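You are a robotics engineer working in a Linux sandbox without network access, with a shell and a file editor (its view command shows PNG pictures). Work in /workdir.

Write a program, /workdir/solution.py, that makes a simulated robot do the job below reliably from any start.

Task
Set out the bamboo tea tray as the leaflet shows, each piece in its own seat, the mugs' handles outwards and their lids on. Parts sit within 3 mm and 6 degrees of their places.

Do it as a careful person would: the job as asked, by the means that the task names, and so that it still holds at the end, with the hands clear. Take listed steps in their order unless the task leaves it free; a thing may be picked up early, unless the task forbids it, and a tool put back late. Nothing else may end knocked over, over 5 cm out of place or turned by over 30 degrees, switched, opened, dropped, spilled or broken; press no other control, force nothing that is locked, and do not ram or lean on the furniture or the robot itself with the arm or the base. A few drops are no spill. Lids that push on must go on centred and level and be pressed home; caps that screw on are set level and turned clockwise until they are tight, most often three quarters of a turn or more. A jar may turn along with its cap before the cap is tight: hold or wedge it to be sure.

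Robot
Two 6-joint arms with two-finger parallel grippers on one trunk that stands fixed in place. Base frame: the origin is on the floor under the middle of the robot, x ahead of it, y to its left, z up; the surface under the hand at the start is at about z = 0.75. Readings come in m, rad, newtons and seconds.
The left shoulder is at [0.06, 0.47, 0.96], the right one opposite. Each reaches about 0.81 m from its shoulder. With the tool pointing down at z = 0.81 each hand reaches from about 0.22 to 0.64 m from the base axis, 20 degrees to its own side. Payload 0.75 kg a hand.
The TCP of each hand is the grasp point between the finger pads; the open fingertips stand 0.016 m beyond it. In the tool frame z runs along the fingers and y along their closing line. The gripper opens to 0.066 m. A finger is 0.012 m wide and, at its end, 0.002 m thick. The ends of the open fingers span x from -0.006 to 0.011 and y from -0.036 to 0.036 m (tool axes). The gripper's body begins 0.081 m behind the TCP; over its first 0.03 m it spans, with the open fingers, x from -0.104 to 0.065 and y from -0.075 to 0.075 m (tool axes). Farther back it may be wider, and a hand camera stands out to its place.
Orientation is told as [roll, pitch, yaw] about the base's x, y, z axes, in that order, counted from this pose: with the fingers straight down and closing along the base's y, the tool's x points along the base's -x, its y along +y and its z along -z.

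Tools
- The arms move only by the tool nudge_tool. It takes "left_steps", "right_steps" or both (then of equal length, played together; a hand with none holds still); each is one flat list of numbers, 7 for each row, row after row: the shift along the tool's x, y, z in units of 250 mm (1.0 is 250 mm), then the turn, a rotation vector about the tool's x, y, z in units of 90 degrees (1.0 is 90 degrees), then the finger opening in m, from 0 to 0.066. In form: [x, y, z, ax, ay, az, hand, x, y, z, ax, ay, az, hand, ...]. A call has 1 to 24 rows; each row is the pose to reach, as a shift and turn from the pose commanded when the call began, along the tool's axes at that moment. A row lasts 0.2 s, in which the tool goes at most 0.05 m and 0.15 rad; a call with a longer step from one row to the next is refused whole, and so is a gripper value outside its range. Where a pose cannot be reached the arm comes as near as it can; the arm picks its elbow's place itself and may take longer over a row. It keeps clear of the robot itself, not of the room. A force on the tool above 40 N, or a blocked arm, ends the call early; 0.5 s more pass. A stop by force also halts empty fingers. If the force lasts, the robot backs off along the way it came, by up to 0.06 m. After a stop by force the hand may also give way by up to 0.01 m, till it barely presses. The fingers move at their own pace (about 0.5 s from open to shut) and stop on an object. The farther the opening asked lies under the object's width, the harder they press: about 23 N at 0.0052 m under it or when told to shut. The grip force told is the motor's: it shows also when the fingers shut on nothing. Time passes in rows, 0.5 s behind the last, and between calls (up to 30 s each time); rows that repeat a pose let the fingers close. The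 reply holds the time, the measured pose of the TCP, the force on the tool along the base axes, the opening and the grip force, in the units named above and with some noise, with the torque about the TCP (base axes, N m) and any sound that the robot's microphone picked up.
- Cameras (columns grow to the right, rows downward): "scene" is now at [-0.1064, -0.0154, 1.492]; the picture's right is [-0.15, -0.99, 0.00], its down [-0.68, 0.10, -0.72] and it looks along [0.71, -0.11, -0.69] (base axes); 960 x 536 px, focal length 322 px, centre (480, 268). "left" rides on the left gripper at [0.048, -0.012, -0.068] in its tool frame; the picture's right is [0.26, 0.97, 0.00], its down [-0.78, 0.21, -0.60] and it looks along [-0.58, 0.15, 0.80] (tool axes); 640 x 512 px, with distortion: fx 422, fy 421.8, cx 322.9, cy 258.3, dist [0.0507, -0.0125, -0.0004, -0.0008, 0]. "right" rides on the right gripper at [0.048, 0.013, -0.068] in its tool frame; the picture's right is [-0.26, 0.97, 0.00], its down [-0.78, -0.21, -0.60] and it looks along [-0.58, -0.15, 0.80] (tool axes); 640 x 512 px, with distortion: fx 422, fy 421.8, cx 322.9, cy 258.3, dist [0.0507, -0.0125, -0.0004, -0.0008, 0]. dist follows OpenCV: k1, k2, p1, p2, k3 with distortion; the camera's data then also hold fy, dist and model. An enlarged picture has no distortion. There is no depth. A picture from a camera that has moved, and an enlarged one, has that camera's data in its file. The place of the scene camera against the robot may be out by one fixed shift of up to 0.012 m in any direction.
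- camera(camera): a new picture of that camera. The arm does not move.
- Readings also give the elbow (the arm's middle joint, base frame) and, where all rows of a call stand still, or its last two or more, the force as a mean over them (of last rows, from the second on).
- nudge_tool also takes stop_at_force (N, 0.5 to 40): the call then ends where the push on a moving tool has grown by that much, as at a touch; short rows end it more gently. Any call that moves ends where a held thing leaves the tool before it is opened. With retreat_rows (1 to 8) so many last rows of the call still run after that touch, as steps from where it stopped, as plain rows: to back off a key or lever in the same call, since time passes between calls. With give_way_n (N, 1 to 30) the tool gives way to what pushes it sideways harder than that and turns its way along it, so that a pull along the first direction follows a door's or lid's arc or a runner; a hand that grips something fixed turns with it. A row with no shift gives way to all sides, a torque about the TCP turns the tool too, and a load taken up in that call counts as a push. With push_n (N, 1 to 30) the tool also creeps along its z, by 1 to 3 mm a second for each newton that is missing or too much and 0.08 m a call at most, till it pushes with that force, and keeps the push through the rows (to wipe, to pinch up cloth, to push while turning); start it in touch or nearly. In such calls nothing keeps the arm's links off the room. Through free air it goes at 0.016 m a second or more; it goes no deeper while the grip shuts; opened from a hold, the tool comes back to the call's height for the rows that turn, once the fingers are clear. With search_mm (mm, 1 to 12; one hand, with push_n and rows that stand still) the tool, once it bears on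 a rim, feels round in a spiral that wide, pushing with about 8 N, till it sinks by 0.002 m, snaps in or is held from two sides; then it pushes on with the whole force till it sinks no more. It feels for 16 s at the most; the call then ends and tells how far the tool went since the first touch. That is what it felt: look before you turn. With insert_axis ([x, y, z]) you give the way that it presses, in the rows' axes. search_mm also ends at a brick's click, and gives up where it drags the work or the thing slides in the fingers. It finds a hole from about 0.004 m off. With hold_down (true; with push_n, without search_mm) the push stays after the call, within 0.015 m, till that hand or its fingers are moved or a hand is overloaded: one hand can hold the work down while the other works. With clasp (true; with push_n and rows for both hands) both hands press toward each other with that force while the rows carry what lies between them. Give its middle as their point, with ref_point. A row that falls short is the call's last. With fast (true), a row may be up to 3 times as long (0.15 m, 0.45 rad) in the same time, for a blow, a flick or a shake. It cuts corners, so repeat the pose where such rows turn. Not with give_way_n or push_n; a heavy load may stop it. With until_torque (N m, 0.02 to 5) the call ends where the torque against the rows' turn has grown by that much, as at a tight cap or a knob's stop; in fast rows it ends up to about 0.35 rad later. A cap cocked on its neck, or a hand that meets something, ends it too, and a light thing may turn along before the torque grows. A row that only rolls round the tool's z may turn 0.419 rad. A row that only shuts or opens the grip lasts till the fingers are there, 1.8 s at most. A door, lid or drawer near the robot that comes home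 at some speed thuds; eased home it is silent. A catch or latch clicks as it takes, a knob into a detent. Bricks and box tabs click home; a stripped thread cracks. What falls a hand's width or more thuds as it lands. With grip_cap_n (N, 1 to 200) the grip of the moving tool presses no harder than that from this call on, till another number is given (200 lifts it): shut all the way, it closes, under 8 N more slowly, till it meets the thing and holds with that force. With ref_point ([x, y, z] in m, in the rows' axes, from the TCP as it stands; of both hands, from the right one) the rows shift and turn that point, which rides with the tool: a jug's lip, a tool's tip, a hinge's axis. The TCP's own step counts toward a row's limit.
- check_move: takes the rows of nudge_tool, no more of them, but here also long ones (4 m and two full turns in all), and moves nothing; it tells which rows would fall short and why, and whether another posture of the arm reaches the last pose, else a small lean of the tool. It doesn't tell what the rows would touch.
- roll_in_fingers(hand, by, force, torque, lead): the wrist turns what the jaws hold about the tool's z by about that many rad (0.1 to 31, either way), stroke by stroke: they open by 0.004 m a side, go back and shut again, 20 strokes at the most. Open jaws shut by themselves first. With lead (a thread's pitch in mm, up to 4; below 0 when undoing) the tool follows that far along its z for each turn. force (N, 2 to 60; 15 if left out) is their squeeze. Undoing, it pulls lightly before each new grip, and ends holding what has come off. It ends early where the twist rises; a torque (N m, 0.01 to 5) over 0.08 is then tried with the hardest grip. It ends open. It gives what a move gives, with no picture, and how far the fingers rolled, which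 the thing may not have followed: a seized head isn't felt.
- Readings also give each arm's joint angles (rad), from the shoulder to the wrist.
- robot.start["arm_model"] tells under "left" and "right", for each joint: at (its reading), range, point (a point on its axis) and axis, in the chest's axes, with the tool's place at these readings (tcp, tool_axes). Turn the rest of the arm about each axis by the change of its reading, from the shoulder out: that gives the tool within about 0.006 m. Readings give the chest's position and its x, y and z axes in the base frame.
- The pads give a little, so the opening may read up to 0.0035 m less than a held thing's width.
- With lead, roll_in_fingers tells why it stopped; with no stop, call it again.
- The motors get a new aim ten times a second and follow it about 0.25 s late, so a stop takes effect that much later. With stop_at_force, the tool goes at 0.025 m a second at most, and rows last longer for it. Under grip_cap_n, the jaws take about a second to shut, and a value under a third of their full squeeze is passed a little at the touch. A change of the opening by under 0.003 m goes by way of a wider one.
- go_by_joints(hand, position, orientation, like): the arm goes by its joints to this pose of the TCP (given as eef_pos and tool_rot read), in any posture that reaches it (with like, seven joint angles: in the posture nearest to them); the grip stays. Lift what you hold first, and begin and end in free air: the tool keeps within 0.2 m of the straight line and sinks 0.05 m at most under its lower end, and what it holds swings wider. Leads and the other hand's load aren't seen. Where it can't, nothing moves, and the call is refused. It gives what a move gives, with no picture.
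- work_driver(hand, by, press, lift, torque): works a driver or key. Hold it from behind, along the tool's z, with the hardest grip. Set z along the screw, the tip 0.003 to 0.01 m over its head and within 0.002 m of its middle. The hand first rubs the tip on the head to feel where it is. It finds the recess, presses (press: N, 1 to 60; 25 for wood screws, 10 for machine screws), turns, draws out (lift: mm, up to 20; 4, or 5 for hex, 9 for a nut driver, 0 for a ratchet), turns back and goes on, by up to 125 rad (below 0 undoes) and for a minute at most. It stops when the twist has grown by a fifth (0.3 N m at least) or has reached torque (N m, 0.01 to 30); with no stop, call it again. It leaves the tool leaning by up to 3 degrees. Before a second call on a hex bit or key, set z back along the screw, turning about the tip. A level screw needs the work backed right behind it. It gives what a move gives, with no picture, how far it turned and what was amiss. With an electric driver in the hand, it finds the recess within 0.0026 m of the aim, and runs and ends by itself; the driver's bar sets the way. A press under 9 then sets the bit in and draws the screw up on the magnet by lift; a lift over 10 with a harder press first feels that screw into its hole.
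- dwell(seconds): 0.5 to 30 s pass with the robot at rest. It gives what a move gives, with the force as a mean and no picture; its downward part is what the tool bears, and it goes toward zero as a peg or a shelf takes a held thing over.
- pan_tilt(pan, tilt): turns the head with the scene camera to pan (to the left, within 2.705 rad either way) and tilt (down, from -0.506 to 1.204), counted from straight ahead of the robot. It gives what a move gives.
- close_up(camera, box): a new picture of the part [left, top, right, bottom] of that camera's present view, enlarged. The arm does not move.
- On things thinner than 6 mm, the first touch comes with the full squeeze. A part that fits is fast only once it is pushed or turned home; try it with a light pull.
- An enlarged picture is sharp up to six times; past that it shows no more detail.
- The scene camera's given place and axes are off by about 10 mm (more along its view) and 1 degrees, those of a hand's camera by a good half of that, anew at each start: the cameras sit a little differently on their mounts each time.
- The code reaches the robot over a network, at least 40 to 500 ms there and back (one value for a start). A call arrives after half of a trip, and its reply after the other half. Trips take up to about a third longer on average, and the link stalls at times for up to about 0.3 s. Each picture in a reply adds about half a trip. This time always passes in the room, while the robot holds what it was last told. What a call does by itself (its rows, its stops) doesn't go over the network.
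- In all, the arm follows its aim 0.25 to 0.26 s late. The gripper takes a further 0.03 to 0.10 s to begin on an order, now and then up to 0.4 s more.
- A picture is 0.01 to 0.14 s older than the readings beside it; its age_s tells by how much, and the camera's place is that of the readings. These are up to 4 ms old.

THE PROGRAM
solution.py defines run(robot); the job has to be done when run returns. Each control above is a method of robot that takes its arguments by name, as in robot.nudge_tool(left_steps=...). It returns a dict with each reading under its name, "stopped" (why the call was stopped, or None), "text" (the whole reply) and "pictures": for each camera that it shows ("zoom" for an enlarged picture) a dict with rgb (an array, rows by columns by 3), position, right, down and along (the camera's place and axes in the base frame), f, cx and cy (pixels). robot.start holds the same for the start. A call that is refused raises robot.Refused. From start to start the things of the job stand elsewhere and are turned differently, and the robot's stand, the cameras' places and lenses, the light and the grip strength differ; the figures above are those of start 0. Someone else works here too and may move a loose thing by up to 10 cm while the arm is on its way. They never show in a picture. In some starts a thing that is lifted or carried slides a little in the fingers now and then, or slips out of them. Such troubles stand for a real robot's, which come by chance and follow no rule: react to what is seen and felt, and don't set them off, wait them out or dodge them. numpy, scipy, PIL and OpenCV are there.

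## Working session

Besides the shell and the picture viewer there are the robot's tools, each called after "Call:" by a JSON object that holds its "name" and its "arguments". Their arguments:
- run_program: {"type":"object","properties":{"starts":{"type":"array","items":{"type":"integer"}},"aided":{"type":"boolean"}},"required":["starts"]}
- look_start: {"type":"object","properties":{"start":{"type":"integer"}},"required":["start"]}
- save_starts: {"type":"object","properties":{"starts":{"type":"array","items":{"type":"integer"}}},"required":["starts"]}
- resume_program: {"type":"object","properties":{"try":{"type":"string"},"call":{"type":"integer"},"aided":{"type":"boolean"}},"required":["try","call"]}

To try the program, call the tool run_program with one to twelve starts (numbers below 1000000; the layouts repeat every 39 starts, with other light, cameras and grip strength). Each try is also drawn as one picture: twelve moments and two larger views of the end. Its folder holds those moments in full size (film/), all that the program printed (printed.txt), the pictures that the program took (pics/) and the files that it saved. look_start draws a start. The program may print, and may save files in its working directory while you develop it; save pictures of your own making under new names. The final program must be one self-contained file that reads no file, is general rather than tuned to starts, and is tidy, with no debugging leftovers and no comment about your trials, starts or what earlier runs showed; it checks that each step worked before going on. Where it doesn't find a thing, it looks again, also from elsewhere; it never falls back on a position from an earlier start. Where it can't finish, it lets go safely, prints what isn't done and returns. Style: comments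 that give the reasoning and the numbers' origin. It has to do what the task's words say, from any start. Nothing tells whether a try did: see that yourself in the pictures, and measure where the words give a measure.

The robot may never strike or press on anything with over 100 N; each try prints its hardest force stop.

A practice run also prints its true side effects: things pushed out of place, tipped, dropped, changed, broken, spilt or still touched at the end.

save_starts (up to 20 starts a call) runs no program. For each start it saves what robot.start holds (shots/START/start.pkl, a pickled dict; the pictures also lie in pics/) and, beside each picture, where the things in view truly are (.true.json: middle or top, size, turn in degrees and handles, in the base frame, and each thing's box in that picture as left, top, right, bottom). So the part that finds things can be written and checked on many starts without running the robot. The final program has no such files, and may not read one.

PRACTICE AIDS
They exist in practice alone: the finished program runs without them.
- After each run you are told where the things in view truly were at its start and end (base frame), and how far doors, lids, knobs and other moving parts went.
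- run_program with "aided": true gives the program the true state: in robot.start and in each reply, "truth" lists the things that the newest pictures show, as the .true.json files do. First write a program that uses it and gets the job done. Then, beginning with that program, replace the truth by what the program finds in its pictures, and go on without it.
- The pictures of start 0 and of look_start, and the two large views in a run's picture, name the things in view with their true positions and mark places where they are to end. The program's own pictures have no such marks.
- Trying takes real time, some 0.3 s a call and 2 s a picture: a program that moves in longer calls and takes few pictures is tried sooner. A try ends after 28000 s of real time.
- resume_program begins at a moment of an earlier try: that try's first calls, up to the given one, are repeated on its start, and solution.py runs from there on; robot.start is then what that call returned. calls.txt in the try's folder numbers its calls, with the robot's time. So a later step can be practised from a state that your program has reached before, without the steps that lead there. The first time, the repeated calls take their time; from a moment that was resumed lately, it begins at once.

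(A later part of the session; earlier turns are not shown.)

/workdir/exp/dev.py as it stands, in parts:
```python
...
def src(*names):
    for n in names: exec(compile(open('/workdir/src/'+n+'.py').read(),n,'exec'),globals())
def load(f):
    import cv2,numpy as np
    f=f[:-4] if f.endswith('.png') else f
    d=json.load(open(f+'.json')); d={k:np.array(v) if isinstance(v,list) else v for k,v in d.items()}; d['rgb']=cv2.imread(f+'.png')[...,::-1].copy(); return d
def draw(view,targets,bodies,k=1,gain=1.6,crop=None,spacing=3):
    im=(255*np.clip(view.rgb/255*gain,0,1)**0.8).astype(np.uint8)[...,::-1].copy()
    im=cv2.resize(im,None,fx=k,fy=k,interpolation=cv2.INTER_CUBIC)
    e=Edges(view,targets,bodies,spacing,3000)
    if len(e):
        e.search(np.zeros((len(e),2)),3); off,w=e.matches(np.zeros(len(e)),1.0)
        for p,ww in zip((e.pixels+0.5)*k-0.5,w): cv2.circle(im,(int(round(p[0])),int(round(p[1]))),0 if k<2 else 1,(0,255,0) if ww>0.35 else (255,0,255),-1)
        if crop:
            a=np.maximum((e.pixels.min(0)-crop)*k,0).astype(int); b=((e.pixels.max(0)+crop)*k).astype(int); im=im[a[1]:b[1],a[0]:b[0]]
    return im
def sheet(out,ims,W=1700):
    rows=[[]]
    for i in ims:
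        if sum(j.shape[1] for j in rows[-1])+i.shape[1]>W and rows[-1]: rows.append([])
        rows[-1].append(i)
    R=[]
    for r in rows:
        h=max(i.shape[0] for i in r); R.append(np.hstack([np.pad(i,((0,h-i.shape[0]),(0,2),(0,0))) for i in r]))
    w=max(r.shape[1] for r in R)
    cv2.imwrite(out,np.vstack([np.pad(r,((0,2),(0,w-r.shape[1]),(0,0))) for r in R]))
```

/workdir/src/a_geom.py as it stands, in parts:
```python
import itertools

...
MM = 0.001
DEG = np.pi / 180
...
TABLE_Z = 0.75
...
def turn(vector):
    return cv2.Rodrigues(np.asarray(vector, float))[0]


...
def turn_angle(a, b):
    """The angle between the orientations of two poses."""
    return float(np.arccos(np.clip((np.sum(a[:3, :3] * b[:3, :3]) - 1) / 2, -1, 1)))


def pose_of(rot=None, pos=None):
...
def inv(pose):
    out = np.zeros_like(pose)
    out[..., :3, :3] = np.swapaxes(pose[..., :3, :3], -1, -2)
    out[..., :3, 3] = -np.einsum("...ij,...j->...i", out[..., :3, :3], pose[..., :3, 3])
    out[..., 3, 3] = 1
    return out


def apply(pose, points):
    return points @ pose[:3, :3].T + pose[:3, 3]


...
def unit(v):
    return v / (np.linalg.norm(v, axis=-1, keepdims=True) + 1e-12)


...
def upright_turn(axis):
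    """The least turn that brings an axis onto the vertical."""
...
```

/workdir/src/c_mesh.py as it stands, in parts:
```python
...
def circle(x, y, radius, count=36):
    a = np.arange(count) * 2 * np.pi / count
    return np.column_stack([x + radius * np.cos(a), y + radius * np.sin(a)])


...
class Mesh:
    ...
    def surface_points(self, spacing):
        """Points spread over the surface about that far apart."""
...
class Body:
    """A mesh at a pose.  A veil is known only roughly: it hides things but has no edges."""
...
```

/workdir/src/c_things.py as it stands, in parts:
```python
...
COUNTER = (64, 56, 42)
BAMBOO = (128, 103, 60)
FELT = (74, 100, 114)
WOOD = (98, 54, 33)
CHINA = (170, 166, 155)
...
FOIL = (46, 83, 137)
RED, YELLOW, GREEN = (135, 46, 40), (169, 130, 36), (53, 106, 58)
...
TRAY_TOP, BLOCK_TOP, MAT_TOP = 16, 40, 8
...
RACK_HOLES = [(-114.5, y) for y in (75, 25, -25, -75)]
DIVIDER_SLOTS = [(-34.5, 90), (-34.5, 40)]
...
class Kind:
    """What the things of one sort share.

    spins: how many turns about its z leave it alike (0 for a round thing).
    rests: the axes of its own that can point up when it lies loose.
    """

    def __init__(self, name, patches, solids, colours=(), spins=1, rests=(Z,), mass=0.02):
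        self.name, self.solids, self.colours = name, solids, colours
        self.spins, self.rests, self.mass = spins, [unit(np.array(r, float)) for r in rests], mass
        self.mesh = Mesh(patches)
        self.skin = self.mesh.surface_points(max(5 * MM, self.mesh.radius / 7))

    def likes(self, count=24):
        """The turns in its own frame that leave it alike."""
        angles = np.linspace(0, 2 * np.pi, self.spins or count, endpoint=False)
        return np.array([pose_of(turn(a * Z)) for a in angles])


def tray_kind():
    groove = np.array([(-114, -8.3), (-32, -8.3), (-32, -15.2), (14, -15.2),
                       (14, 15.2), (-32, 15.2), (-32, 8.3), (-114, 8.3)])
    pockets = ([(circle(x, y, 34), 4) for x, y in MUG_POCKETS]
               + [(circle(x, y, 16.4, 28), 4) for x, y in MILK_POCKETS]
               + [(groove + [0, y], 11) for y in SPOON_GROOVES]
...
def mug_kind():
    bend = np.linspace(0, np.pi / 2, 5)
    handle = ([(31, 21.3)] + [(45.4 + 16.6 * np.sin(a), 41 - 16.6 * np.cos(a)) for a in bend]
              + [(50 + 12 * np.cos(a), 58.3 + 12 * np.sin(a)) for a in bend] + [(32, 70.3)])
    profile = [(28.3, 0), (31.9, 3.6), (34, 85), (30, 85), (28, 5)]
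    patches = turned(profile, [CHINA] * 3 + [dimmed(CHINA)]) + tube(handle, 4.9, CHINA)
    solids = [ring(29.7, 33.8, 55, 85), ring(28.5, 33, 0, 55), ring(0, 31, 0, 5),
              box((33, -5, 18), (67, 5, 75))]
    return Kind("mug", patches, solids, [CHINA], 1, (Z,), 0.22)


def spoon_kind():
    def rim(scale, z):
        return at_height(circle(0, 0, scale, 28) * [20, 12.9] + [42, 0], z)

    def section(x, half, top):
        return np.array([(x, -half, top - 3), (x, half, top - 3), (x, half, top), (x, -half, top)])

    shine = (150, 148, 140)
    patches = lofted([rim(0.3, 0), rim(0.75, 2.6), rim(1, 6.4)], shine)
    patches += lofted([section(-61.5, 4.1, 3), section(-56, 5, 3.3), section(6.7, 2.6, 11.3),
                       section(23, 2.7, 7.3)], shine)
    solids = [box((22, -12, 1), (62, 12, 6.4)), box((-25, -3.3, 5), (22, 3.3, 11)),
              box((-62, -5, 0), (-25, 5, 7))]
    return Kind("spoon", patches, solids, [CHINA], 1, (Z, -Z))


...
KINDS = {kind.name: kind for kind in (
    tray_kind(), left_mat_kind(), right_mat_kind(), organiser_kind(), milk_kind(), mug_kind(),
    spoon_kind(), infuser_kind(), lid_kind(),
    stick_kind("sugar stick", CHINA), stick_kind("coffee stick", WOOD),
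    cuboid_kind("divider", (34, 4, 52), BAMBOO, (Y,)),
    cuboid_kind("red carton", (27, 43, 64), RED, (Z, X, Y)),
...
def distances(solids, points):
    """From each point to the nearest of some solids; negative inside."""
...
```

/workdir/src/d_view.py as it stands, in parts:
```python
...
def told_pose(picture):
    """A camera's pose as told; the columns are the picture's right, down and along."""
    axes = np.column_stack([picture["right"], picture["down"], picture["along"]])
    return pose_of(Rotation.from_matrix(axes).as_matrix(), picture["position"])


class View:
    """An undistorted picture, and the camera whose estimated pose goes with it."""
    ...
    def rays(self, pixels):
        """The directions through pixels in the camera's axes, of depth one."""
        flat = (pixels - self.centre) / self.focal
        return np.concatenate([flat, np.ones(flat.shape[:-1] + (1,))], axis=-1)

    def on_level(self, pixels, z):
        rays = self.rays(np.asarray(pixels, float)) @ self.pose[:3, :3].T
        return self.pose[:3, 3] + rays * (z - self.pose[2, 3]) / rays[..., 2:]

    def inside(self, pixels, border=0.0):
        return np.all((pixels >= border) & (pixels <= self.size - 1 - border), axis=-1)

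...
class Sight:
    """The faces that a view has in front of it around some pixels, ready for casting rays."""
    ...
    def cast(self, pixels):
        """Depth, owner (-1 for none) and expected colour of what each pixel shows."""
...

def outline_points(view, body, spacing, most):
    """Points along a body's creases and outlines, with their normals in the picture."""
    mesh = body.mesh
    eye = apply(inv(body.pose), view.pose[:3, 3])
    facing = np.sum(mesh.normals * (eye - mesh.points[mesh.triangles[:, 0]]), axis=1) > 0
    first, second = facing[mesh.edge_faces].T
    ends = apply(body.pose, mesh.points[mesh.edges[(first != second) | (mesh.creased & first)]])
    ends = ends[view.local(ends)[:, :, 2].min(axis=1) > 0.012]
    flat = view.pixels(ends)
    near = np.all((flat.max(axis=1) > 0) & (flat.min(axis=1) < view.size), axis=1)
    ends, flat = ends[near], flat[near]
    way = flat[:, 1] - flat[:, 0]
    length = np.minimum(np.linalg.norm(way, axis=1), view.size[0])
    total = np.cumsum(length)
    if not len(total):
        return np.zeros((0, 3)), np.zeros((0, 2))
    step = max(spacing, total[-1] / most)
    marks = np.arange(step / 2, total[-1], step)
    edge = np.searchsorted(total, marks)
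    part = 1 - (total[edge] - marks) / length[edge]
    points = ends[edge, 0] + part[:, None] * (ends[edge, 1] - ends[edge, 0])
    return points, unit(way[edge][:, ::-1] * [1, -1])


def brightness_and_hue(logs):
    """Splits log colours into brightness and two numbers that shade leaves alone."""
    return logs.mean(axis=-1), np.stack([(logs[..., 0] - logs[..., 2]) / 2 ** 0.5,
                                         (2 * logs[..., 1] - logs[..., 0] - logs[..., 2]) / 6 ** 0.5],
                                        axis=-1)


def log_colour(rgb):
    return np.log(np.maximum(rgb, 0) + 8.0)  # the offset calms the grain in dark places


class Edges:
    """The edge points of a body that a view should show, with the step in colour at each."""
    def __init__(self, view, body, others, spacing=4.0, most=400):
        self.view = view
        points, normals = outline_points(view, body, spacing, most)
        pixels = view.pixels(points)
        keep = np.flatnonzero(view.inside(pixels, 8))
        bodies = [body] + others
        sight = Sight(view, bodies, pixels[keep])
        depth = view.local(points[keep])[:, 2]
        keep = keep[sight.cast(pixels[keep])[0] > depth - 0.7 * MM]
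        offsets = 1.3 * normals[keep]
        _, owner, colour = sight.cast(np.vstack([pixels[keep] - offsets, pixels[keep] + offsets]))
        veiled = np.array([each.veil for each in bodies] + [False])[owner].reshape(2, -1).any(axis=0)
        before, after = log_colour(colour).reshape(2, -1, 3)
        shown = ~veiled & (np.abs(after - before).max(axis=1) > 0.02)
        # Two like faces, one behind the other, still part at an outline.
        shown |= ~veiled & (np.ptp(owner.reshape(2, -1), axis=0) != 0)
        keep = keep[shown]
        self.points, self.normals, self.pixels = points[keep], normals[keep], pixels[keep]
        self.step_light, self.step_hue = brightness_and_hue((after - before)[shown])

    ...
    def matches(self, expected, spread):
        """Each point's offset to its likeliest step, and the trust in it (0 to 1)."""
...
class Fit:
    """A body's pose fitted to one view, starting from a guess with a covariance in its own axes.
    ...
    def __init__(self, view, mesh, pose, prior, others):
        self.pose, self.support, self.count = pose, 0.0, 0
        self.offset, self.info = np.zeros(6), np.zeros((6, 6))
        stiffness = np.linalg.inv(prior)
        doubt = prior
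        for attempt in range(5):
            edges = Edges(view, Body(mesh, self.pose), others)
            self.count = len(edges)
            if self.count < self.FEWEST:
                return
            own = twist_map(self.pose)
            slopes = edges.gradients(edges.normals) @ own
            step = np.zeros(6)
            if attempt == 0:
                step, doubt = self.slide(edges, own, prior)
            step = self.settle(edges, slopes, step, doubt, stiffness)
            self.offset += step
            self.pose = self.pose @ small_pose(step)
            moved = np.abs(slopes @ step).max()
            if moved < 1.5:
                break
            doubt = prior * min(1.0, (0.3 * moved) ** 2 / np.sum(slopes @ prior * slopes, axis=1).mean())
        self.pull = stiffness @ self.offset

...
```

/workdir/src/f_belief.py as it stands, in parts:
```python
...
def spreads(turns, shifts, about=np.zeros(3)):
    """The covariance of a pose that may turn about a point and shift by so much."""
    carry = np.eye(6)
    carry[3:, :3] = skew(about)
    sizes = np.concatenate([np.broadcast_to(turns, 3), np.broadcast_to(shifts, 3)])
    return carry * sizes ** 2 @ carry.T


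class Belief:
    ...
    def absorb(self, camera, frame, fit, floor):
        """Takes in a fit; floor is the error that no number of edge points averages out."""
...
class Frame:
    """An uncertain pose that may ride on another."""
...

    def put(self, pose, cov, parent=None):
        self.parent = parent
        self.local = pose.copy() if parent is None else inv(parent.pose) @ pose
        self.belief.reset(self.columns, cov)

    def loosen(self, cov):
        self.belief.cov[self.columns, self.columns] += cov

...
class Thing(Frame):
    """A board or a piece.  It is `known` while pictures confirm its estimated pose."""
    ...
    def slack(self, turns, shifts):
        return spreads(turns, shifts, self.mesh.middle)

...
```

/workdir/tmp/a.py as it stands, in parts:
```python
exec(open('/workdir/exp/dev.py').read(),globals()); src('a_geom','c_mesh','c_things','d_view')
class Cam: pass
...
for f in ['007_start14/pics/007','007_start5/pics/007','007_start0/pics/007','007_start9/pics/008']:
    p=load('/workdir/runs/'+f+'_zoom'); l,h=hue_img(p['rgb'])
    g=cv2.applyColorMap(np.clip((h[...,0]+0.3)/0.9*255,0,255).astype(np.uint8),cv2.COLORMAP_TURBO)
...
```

View /workdir/tmp/a.png

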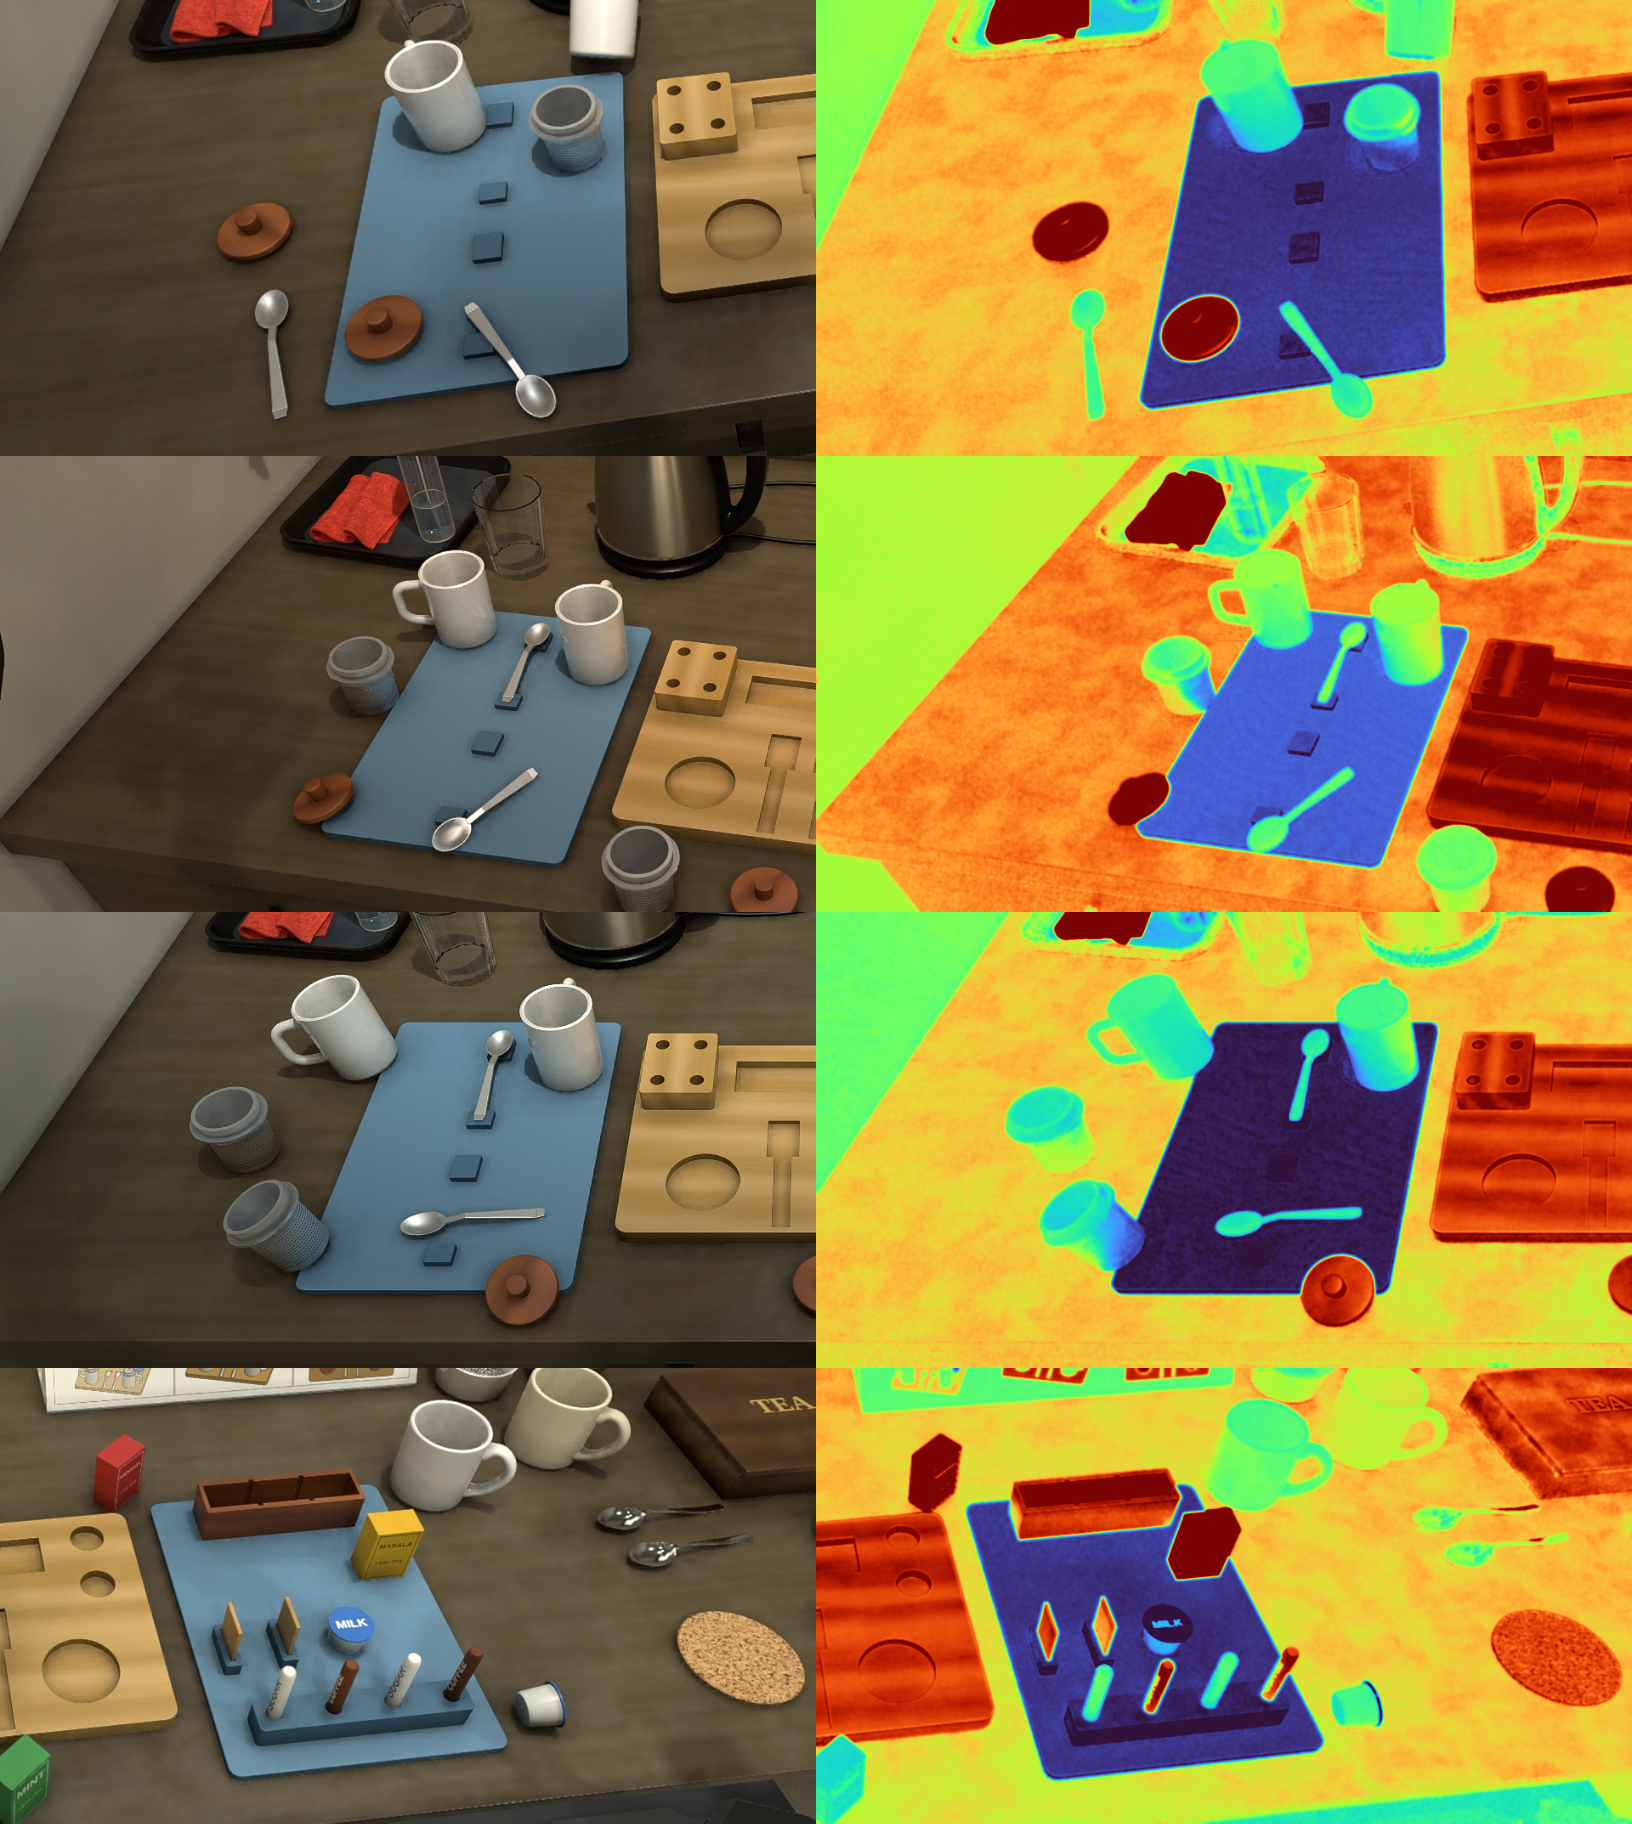

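```bash
cd /workdir && cat > src/g_search.py <<'EOF'


# --------------------------------------------------------------------------
# Finding things whose place is not known.  Colour tells where to try, outlines
# of the ways a thing can lie are slid over these spots, and the best are fitted.
# --------------------------------------------------------------------------

PAINTS = (COUNTER, BAMBOO, FELT, WOOD, CHINA, FOIL, RED, YELLOW, GREEN)


@functools.cache
def stances(kind, odd):
    """Orientations in which a thing may lie: flat or propped on a mat's edge, or (odd) any."""
    yaws = np.linspace(0, 2 * np.pi, 2 * round(np.pi * max(kind.mesh.radius / (12 * MM), 3)),
                       endpoint=False)
    if kind.is_board:
        return [turn(a * Z) for a in np.arange(-30, 31, 3) * DEG]
    leans = [(30, 10), (46, 14), (62, 16)] if odd else [(0, 1), (15, 6)]
    found = {}
    for rest, (lean, count) in itertools.product(kind.rests, leans):
        for way, yaw in itertools.product(np.arange(count) * 2 * np.pi / count, yaws):
            rot = turn(lean * DEG * (turn(way * Z) @ X)) @ turn(yaw * Z) @ upright_turn(rest)
            if kind.spins == 0 or kind.twins:
                key = 5 * rot[:, 2]
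            elif kind.spins == 2:
                key = 5 * np.concatenate([rot[:, 2], np.outer(rot[:, 0], rot[:, 0]).ravel()])
            else:  # a spoon's roll hardly shows
                key = np.append(7 * rot[:, 0], np.sign(rot[2, 2]))
            found.setdefault(tuple(np.round(key)), rot)
    return list(found.values())


def silhouette(view, body, mask):
    """Paints what a body covers into a mask."""
    local = view.local(apply(body.pose, body.mesh.points))
    corners = np.round(view.pixels(apply(body.pose, body.mesh.points)).clip(-9e3, 9e3))
    for triangle in body.mesh.triangles[local[body.mesh.triangles, 2].min(axis=1) > 0.003]:
        cv2.fillConvexPoly(mask, corners[triangle].astype(np.int32), 1)


class Search:
    """One picture, made ready for looking for things in it."""

    WAYS = 8  # directions of edges
    PAD = 300  # border, so that outlines may reach beyond the picture

    def __init__(self, view, scene):
        self.view, self.scene = view, scene
        logs = log_colour(cv2.GaussianBlur(view.soft, (0, 0), 0.8))
        light, hue = brightness_and_hue(logs)
        grid = np.moveaxis(np.indices(view.size), 0, -1).swapaxes(0, 1)
        self.free = scene.on_counter(view.on_level(grid, TABLE_Z + 30 * MM))
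        self.free &= view.rays(grid) @ view.pose[2, :3] < 0
        taken = np.zeros(self.free.shape, np.uint8)
        for body in scene.bodies():
            if body not in scene.boards:
                silhouette(view, body, taken)
        self.free &= cv2.dilate(taken, np.ones((3, 3), np.uint8)) == 0
        centres = self.balanced(hue, grid)
        # Hue scatters the more, the stronger it is.
        near = np.array([np.exp(-0.5 * np.sum((hue - centre) ** 2, axis=-1)
                                / (0.07 + 0.14 * np.linalg.norm(centre)) ** 2)
                         for centre in centres], np.float32)
        self.paints = dict(zip(PAINTS, near / (near.sum(axis=0) + 0.02)))
        layers = np.dstack([light, 1.6 * hue]).astype(np.float32)
        slope = np.array([cv2.Sobel(layers, cv2.CV_32F, k, 1 - k) / 4 for k in (1, 0)])
        angles = np.arange(self.WAYS) * np.pi / self.WAYS
        steps = np.array([np.sum((np.cos(a) * slope[0] + np.sin(a) * slope[1]) ** 2, axis=-1)
                          for a in angles], np.float32)
        strongest = steps.max(axis=0) + 1e-9
        self.steps = (steps / strongest) ** 4 * strongest / (strongest + 0.06 ** 2)

    def balanced(self, hue, grid):
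        """The paints' hues under this picture's colour cast, judged by the counter and boards."""
        centres = brightness_and_hue(log_colour(np.array(PAINTS)))[1]
        pixels = grid[::16, ::16][self.free[::16, ::16]]
        if not self.scene.tray.known or len(pixels) < 50:
            return centres
        wanted = brightness_and_hue(log_colour(
            Sight(self.view, self.scene.bodies(), pixels).cast(pixels)[2]))[1]
        seen = hue[pixels[:, 1], pixels[:, 0]]
        casts = {k: np.median(seen[rows], axis=0) - centres[k] for k in range(3)
                 if (rows := np.linalg.norm(wanted - centres[k], axis=1) < 0.06).sum() > 12}
        usual = np.mean(list(casts.values()), axis=0) if casts else 0
        return np.array([centre + casts.get(k, usual) for k, centre in enumerate(centres)])

    def cover(self, body):
        taken = np.zeros(self.free.shape, np.uint8)
        silhouette(self.view, body, taken)
        self.free &= cv2.dilate(taken, np.ones((3, 3), np.uint8)) == 0

    def paint_of(self, kind):
        return sum(self.paints[colour] for colour in kind.colours) * self.free

    def filled(self, kind, pose):
        """The share of a thing, where it is not hidden, that has its colour."""
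        pixels = np.round(self.view.pixels(apply(pose, kind.skin))).astype(int)
        u, v = pixels[self.view.inside(pixels)].T
        return self.paint_of(kind)[v, u].sum() / max(self.free[v, u].sum(), 0.3 * len(kind.skin))

    def spots(self, kind, most):
        """Points of the counter at which there is much of a thing's colour."""
        height = TABLE_Z + kind.mesh.middle[2]
        scale = self.view.focal / np.linalg.norm(
            self.view.on_level(self.view.centre, height) - self.view.pose[:3, 3])
        shrink = max(1.0, scale * kind.girth / 6)
        paint = cv2.resize(self.paint_of(kind), None, fx=1 / shrink, fy=1 / shrink,
                           interpolation=cv2.INTER_AREA)
        paint = cv2.GaussianBlur(paint, (0, 0), 0.25 * scale * kind.girth / shrink)
        for _ in range(most):
            _, top, _, at = cv2.minMaxLoc(paint)
            if top < 0.3:
                return
            cv2.circle(paint, at, round(0.9 * scale * kind.mesh.radius / shrink), 0, -1)
            yield (np.array(at) + 0.5) * shrink

    def resting(self, kind, rot, pixel):
        """The pose in which a thing lies on what is under it, with its middle at a pixel."""
        pose = pose_of(rot)
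        above = (rot @ kind.mesh.middle)[2] - (kind.skin @ rot[2]).min()
        for _ in range(2):
            middle = self.view.on_level(pixel, max(pose[2, 3] + (rot @ kind.mesh.middle)[2],
                                                   TABLE_Z + above))
            pose[:3, 3] = middle - rot @ kind.mesh.middle
            pose[2, 3] -= self.scene.gap(kind, pose)
        return pose_of(rot, self.view.on_level(pixel, apply(pose, kind.mesh.middle)[2])
                       - rot @ kind.mesh.middle)

    def guesses(self, kind, spot, odd, count):
        """The best few poses about a spot, by how their outlines and colour suit the picture."""
        view = self.view
        level = self.resting(kind, np.eye(3), spot)
        floor = level[2, 3]
        radius = view.focal * kind.mesh.radius / view.local(apply(level, kind.mesh.middle))[2]
        pitch = max(radius / 22, 1.0)
        # A window about the spot, at one cell per pitch.
        half = 56
        warp = np.array([[pitch, 0, spot[0] - half * pitch], [0, pitch, spot[1] - half * pitch]])

        def window(image):
            return cv2.warpAffine(image, warp, (2 * half + 1,) * 2,
                                  flags=cv2.INTER_NEAREST | cv2.WARP_INVERSE_MAP)

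        wide = np.ones((2 * round(pitch / 2) + 1,) * 2, np.uint8)
        steps = np.array([cv2.GaussianBlur(window(cv2.dilate(step, wide)), (0, 0), 0.8)
                          for step in self.steps]).ravel()
        paint = window(cv2.blur(self.paint_of(kind), wide.shape)).ravel()
        shifts = np.array([(u, v) for u in range(-20, 21) for v in range(-20, 21)
                           if u * u + v * v < 400 and (u + v) % 2 == 0])
        moves = shifts @ [1, 2 * half + 1]

        def cells(points):
            return np.round((view.pixels(points) - spot) / pitch).clip(-35, 35).astype(int) \
                @ [1, 2 * half + 1] + half * (2 * half + 2)

        scored = []
        inner = kind.skin[::len(kind.skin) // 30]
        for rot in stances(kind, odd):
            above = (rot @ kind.mesh.middle)[2] - (kind.skin @ rot[2]).min()
            pose = pose_of(rot, view.on_level(spot, floor + above) - rot @ kind.mesh.middle)
            points, normals = outline_points(view, Body(kind.mesh, pose), 2.0, 70, whole=True)
            if len(points) < 10:
                continue
            ways = np.round(np.arctan2(normals[:, 1], normals[:, 0]) * self.WAYS / np.pi)
            edge = cells(points) + ways.astype(int) % self.WAYS * (2 * half + 1) ** 2
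            score = (steps[edge[:, None] + moves].mean(axis=0)
                     + 0.5 * paint[cells(apply(pose, inner))[:, None] + moves].mean(axis=0))
            scored.append((score.max(), rot, spot + pitch * shifts[score.argmax()]))
        chosen = []
        for _, rot, pixel in sorted(scored, key=lambda entry: -entry[0]):
            if all(kind.apart(rot, other) > 25 * DEG or np.linalg.norm(pixel - at) > radius / 3
                   for other, at in chosen):
                chosen.append((rot, pixel))
                if len(chosen) == count:
                    break
        return [self.resting(kind, rot, pixel) for rot, pixel in chosen]

    def tried(self, kind, pose, prior):
        """A fit, with a merit that also asks for the right colour and for room to lie there."""
        fit = Fit(self.view, kind.mesh, pose, prior, self.scene.bodies())
        seen = fit.count / max(fit.total, 1)
        fit.merit = (min(fit.support, 1.0) * min(self.filled(kind, fit.pose) / 0.55, 1.0)
                     * min(0.6 + seen, 1.0))
        if self.scene.overlap(kind, fit.pose) > 5 * MM:
            fit.merit = 0.0
        return fit

    def best(self, kind, spot):
        """The best fit of a thing about a spot."""
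        prior = spreads([1e-3, 1e-3, 0.05], [6 * MM, 6 * MM, 0.2 * MM]) if kind.is_board else \
            spreads(7 * DEG, 3 * MM, kind.mesh.middle)
        fits = []
        for odd in (False,) if kind.is_board else (False, True):
            fits += [self.tried(kind, pose, prior) for pose in self.guesses(kind, spot, odd, 3)]
            best = max(fits, key=lambda fit: fit.merit, default=None)
            if best is None:
                return None
            if best.merit > 0.35:
                fits += [self.tried(kind, best.pose @ twin, prior) for twin in kind.twins]
                best = max(fits, key=lambda fit: fit.merit)
            if best.merit > 0.75:
                break
        return best
EOF
cat > src/h_scene.py <<'EOF'


# --------------------------------------------------------------------------
# The scene: all things, kept up to date from the pictures.
# --------------------------------------------------------------------------

PIECES = (["mug"] * 2 + ["organiser", "red carton", "yellow carton", "green carton"]
          + ["infuser"] * 2 + ["lid"] * 2 + ["spoon"] * 2 + ["milk"] * 2
          + ["sugar stick"] * 2 + ["coffee stick"] * 2 + ["divider"] * 2)  # the plainest to see first
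# The counter's working area, in m about where the tray first lies.
COUNTER_LOW, COUNTER_HIGH = np.array([-0.24, -0.66]), np.array([0.27, 0.64])
CONFIRMED = 0.5  # support of a true fit is 0.6 to 1; that of a chance fit stays under 0.45


class Scene:
    def __init__(self):
        self.belief = Belief()
        self.camera = Frame(self.belief)
        self.boards = [Thing(self.belief, KINDS[name]) for name in ("tray", "left mat", "right mat")]
        self.tray, self.right_mat = self.boards[0], self.boards[2]
        self.pieces = [Thing(self.belief, KINDS[name]) for name in PIECES]
        self.arms = []
        self.home = None  # where the tray was first seen

    def things(self):
        return [thing for thing in self.boards + self.pieces if thing.known]

    def bodies(self, but=None):
        return ([thing for thing in self.things() if thing is not but]
                + [body for arm in self.arms for body in arm.veils()])

    def on_counter(self, points):
        if self.home is None:
            return np.all(np.abs(points[..., :2] - [0.55, 0]) < [0.45, 0.8], axis=-1)
        local = points[..., :2] - self.home[:2]
        return np.all((local > COUNTER_LOW) & (local < COUNTER_HIGH), axis=-1)

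    def ground(self, points):
        """The height of the counter or board under each point; pockets count as filled."""
        height = np.full(len(points), TABLE_Z)
        for board in self.boards:
            if board.known:
                local = apply(inv(board.pose), points)
                for _, middle, half in board.kind.solids:
                    over = np.all(np.abs(local - middle)[:, :2] < half[:2], axis=1)
                    height[over] = np.maximum(height[over], TABLE_Z + middle[2] + half[2])
        return height

    def gap(self, kind, pose):
        """How far a thing could sink before it met the counter or a board."""
        points = apply(pose, kind.skin)
        return (points[:, 2] - (TABLE_Z if kind.is_board else self.ground(points))).min()

    def overlap(self, kind, pose):
        """How deep a thing would lie in another of its class."""
        points = apply(pose, kind.skin)
        return max([-distances(other.kind.solids, apply(inv(other.pose), points)).min()
                    for other in self.things() if other.kind.is_board == kind.is_board] + [0.0])

    def take(self, view, thing, fit):
        # Model and lens errors: about 0.15 mm, twice that along the line of sight.
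        sight = unit(apply(inv(fit.pose), view.pose[:3, 3]) - thing.mesh.middle)
        floor = thing.slack(0.12 * MM / thing.mesh.radius, 0.12 * MM)
        floor[3:, 3:] += np.outer(sight, sight) * (0.004 * thing.mesh.radius + 0.3 * MM) ** 2
        self.belief.absorb(view.camera, thing, fit, floor)
        view.pose = view.camera.pose
        thing.misses = 0

    def follow(self, view, thing):
        """Checks a thing against a picture and refines the estimate; None if it is out of sight."""
        others = self.bodies(but=thing)
        doubt = self.belief.doubt(view.camera, thing)
        fit = Fit(view, thing.mesh, thing.pose, doubt + thing.nudge(0.4), others)
        if fit.count < Fit.FEWEST:
            return None
        if fit.support < 0.7:  # it may have been pushed, or have slid in the fingers
            second = Fit(view, thing.mesh, thing.pose, doubt + thing.nudge(4.0), others)
            if second.support > fit.support + 0.12:
                fit = second
        thing.fit = fit
        if fit.support < CONFIRMED:
            thing.misses += fit.count > 0.3 * fit.total and fit.support < 0.4
            return False
        blur = doubt + thing.nudge(0.2)
        surprise = fit.offset @ fit.info @ np.linalg.solve(np.eye(6) + blur @ fit.info, fit.offset)
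        if surprise > 20:
            thing.loosen(thing.nudge(3.0))
        self.take(view, thing, fit)
        return True

    def observe(self, view):
        """Follows all that a picture shows, from the largest down, which steadies the camera."""
        def size(thing):
            pixels = view.pixels(apply(thing.pose, thing.kind.skin))
            depth = view.local(thing.middle)[2]
            share = view.inside(pixels).mean()
            return share * thing.mesh.radius / max(depth, 0.05) if depth > 0 else 0.0

        sizes = {thing: size(thing) for thing in self.things()}
        return {thing: self.follow(view, thing) for thing in sorted(sizes, key=lambda t: -sizes[t])
                if sizes[thing] * view.focal > 7}

    def enter(self, view, thing, fit, parent=None):
        """Takes a newly found thing into the estimate."""
        flat = thing.kind.is_board
        if flat:
            yaw = np.arctan2(fit.pose[1, 0], fit.pose[0, 0])
            pose = pose_of(turn(yaw * Z), np.append(fit.pose[:2, 3], TABLE_Z))
            thing.put(pose, spreads([5e-4, 5e-4, 0.1], [0.03, 0.03, 0.1 * MM]))
        else:
            thing.put(fit.pose, thing.slack(10 * DEG, 4 * MM), parent)
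        fit.pull = np.zeros(6)
        self.take(view, thing, fit)

    def holders(self, kind):
        """The places on the right mat that keep sticks and dividers upright."""
        places = RACK_HOLES if "stick" in kind.name else DIVIDER_SLOTS if kind.name == "divider" else []
        return [self.right_mat.pose @ pose_of(pos=np.array([x, y, MAT_TOP]) * MM)
                for x, y in places if self.right_mat.known]

    def search(self, view, wanted, least=0.62):
        """Looks for some things that are not known in a picture."""
        search = Search(view, self)
        for kind in dict.fromkeys(thing.kind for thing in wanted):
            missing = [thing for thing in wanted if thing.kind is kind and not thing.known]
            fits = [search.tried(kind, pose, spreads(2 * DEG, 1 * MM)) for pose in self.holders(kind)]
            if sum(fit.merit > least for fit in fits) < len(missing):
                fits += [search.best(kind, spot) for spot in search.spots(kind, len(missing) + 2)]
            for fit in sorted(filter(None, fits), key=lambda fit: -fit.merit):
                if missing and fit.merit > least and self.overlap(kind, fit.pose) < 5 * MM:
                    thing = missing.pop(0)
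                    thing.fit = fit
                    self.enter(view, thing, fit)
                    search.cover(thing)
EOF
python3 - <<'EOF'
s=open('/workdir/src/a_geom.py').read()
s=s.replace("import itertools","import functools\nimport itertools")
open('/workdir/src/a_geom.py','w').write(s)
s=open('/workdir/src/d_view.py').read()
s=s.replace('''def outline_points(view, body, spacing, most):
    """Points along a body's creases and outlines, with their normals in the picture."""''','''def outline_points(view, body, spacing, most):
    """Points along a body's creases and outlines, with their normals in the picture."""''')
s=s.replace('''    near = np.all((flat.max(axis=1) > 0) & (flat.min(axis=1) < view.size), axis=1)
    ends, flat = ends[near], flat[near]
''','''    near = np.all((flat.max(axis=1) > -150) & (flat.min(axis=1) < view.size + 150), axis=1)
    ends, flat = ends[near], flat[near]
''')
s=s.replace('''        keep = np.flatnonzero(view.inside(pixels, 8))
''','''        self.total = len(points)
        keep = np.flatnonzero(view.inside(pixels, 6))
''')
s=s.replace("self.pose, self.support, self.count = pose, 0.0, 0","self.pose, self.support = pose, 0.0")
s=s.replace("            self.count = len(edges)\n","            self.count, self.total = len(edges), edges.total\n")
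s=s.replace("            if self.count < self.FEWEST:\n                return\n","            if self.count < self.FEWEST:\n                self.support = 0.0\n                return\n")
open('/workdir/src/d_view.py','w').write(s)
s=open('/workdir/src/g_search.py').read()
s=s.replace(", whole=True","").replace("    PAD = 300  # border, so that outlines may reach beyond the picture\n","")
open('/workdir/src/g_search.py','w').write(s)
s=open('/workdir/src/c_things.py').read()
s=s.replace('''    rests: the axes of its own that can point up when it lies loose.
    """

    def __init__(self, name, patches, solids, colours=(), spins=1, rests=(Z,), mass=0.02):
''','''    rests: the axes of its own that can point up when it lies loose.
    twins: turns that leave it so nearly alike that each has to be tried on a picture.
    """

    def __init__(self, name, patches, solids, colours, spins=1, rests=(Z,), mass=0.02, twins=()):
''')
s=s.replace('''        self.skin = self.mesh.surface_points(max(5 * MM, self.mesh.radius / 7))
''','''        self.skin = self.mesh.surface_points(max(5 * MM, self.mesh.radius / 7))
        self.girth = np.median(np.ptp(self.mesh.bounds, axis=0))
        self.is_board = self.girth > 0.2
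        self.twins = [pose_of(turn(angle * DEG * Z)) for angle in twins]
''')
s=s.replace('''        return np.array([pose_of(turn(a * Z)) for a in angles])
''','''        return np.array([pose_of(turn(a * Z)) for a in angles])

    def apart(self, a, b):
        """The angle between two orientations, leaving out the turns that change nothing."""
        if self.spins == 0:
            return float(np.arccos(np.clip(a[:3, 2] @ b[:3, 2], -1, 1)))
        return min(turn_angle(a[:3, :3] @ like[:3, :3], b) for like in self.likes())
''')
s=s.replace('''return Kind("mug", patches, solids, [CHINA], 1, (Z,), 0.22)''','''return Kind("mug", patches, solids, [CHINA], 1, (Z, Y, -Z), 0.22, range(20, 360, 20))''')
s=s.replace('''return Kind("spoon", patches, solids, [CHINA], 1, (Z, -Z))''','''return Kind("spoon", patches, solids, [CHINA], 1, (Z, -Z))''')
open('/workdir/src/c_things.py','w').write(s)
s=open('/workdir/src/f_belief.py').read()
s=s.replace('''    def put(self, pose, cov, parent=None):
        super().put''','''    def nudge(self, mm):
        """The covariance of a push by about so many mm; a board stays flat under it."""
        size = mm * MM
        if self.kind.is_board:
            return self.slack(np.array([0.02, 0.02, 1]) * size / self.mesh.radius,
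                              np.array([1, 1, 0.02]) * size)
        return self.slack(size / max(self.mesh.radius, 30 * MM), size)

    def put(self, pose, cov, parent=None):
        super().put''')
open('/workdir/src/f_belief.py','w').write(s)
s=open('/workdir/exp/dev.py').read()
a=s.index('def draw('); b=s.index('def sheet(')
s=s[:a]+'''def draw(view,targets,bodies,k=1,gain=1.6,crop=None,spacing=3):
    im=(255*np.clip(view.rgb/255*gain,0,1)**0.8).astype(np.uint8)[...,::-1].copy()
    im=cv2.resize(im,None,fx=k,fy=k,interpolation=cv2.INTER_CUBIC if k>1 else cv2.INTER_AREA); P=[]
    for t in targets:
        e=Edges(view,t,[b for b in bodies if b is not t],spacing,1500)
        if len(e):
            e.search(np.zeros((len(e),2)),3); off,w=e.matches(np.zeros(len(e)),1.0); P.append(e.pixels)
            for p,ww in zip((e.pixels+0.5)*k-0.5,w): cv2.circle(im,(int(round(p[0])),int(round(p[1]))),0 if k<2 else 1,(0,255,0) if ww>0.35 else (255,0,255),-1)
    if crop and P:
        P=np.vstack(P); a=np.maximum((P.min(0)-crop)*k,0).astype(int); b=((P.max(0)+crop)*k).astype(int); im=im[a[1]:b[1],a[0]:b[0]]
    return im
TRUE_NAME={'bamboo':'tray','infuser mug':'mug','tea infuser':'infuser','lid':'lid','spoon':'spoon','organiser':'organiser','divider':'divider','milk':'milk','breakfast':'red carton','masala':'yellow carton','mint':'green carton','sugar':'sugar stick','coffee':'coffee stick'}
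def true_name(n):
    for k,v in TRUE_NAME.items():
        if k in n: return v
def compare(thing,truth):
    c=[t for t in truth if true_name(t['name'])==thing.name]
    if not c: return None
    t=min(c,key=lambda t:np.linalg.norm(np.array(t['centre'])-thing.middle)); return (thing.middle-t['centre'])*1e3,t
'''+s[b:]
open('/workdir/exp/dev.py','w').write(s)
EOF
cat > exp/t_search.py <<'EOF'
exec(open('/workdir/exp/dev.py').read(),globals()); src('a_geom','c_mesh','c_things','d_view','e_kin','f_belief','g_search','h_scene')
cv2.setNumThreads(1)
ims=[]
for run in sys.argv[1:]:
    d='/workdir/runs/'+run+'/pics/'; start=int(run.split('start')[1]); t0=time.time()
    truth=json.load(open('/workdir/shots/%d/pics/000_scene.true.json'%start))['things']
    sc=Scene(); p=load(d+'005_scene'); sc.camera.put(told_pose(p),spreads(1.2*DEG,[8*MM,8*MM,12*MM]))
    v=View(p,sc.camera); sc.search(v,sc.boards[:1]); sc.home=sc.tray.pose[:3,3].copy(); sc.search(v,sc.boards[1:])
    print(run,[(b.name,b.known and (round(b.fit.merit,2),b.pose[:2,3].round(3))) for b in sc.boards],round(time.time()-t0,1))
    views=[]
    for k in (6,7,8):
        v=View(load(d+'%03d_zoom'%k),sc.camera); views.append(v); r=sc.observe(v); 
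        sc.search(v,[t for t in sc.pieces if not t.known])
    off=compare(sc.tray,truth)[0]
    out=[]
    for t in sc.pieces:
        if not t.known: out.append('MISSING '+t.name); continue
        c=compare(t,truth); tilt=np.degrees(np.arccos(t.pose[2,2]))
        out.append('%s %.2f'%(t.name,t.fit.merit if hasattr(t.fit,'merit') else -t.fit.support)+(' d%.0f t%.0f/%.0f'%(np.linalg.norm(c[0]-off),tilt,c[1]['tilt']) if c else ' t%.0f'%tilt))
    print('  ','; '.join(out),' %.1fs'%(time.time()-t0))
    for v in views[1:]: v.pose=sc.camera.pose; ims.append(draw(v,sc.things(),sc.bodies()))
sheet('/workdir/tmp/a.png',ims,2000)
EOF
export OMP_NUM_THREADS=1 OPENBLAS_NUM_THREADS=1; python3 exp/t_search.py 007_start14 007_start9
```

```text
007_start14 [('tray', (np.float64(0.71), array([ 0.498, -0.095]))), ('left mat', (np.float64(0.81), array([0.494, 0.222]))), ('right mat', (np.float64(0.63), array([ 0.481, -0.412])))] 3.2
   mug -0.92 d5 t47/48; mug -0.79 d30 t1/1; MISSING organiser; red carton -0.81 d9 t0/0; yellow carton -0.88 d8 t1/0; green carton -0.65 t163; infuser -0.92 d1 t0/0; infuser -0.90 d2 t0/0; lid -0.75 d773 t136/0; lid -0.67 d749 t134/0; spoon -0.98 d9 t7/8; spoon -0.55 d768 t122/8; milk 0.65 d338 t69/0; MISSING milk; sugar stick -0.50 t81; sugar stick -0.95 t1; coffee stick -0.68 t132; coffee stick -0.79 t47; divider -0.56 d165 t29/0; divider -0.58 d283 t104/0  80.8s
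007_start9 [('tray', (np.float64(0.68), array([ 0.436, -0.031]))), ('left mat', (np.float64(0.67), array([ 0.399, -0.347]))), ('right mat', False)] 2.1
   mug -0.69 d24 t172/10; mug 0.84 d11 t0/0; MISSING organiser; red carton -0.76 d11 t1/0; yellow carton -0.84 d20 t1/0; green carton -0.82 t1; infuser 0.83 d17 t0/0; infuser 0.83 d17 t0/0; lid -0.61 d8 t0/0; MISSING lid; spoon 0.80 d21 t1/0; spoon 0.70 d350 t130/0; MISSING milk; MISSING milk; sugar stick 0.77 t108; sugar stick 0.68 t108; coffee stick -0.56 t105; coffee stick -0.61 t71; divider 0.64 d295 t47/0; divider 0.70 d166 t119/0  65.0s
```

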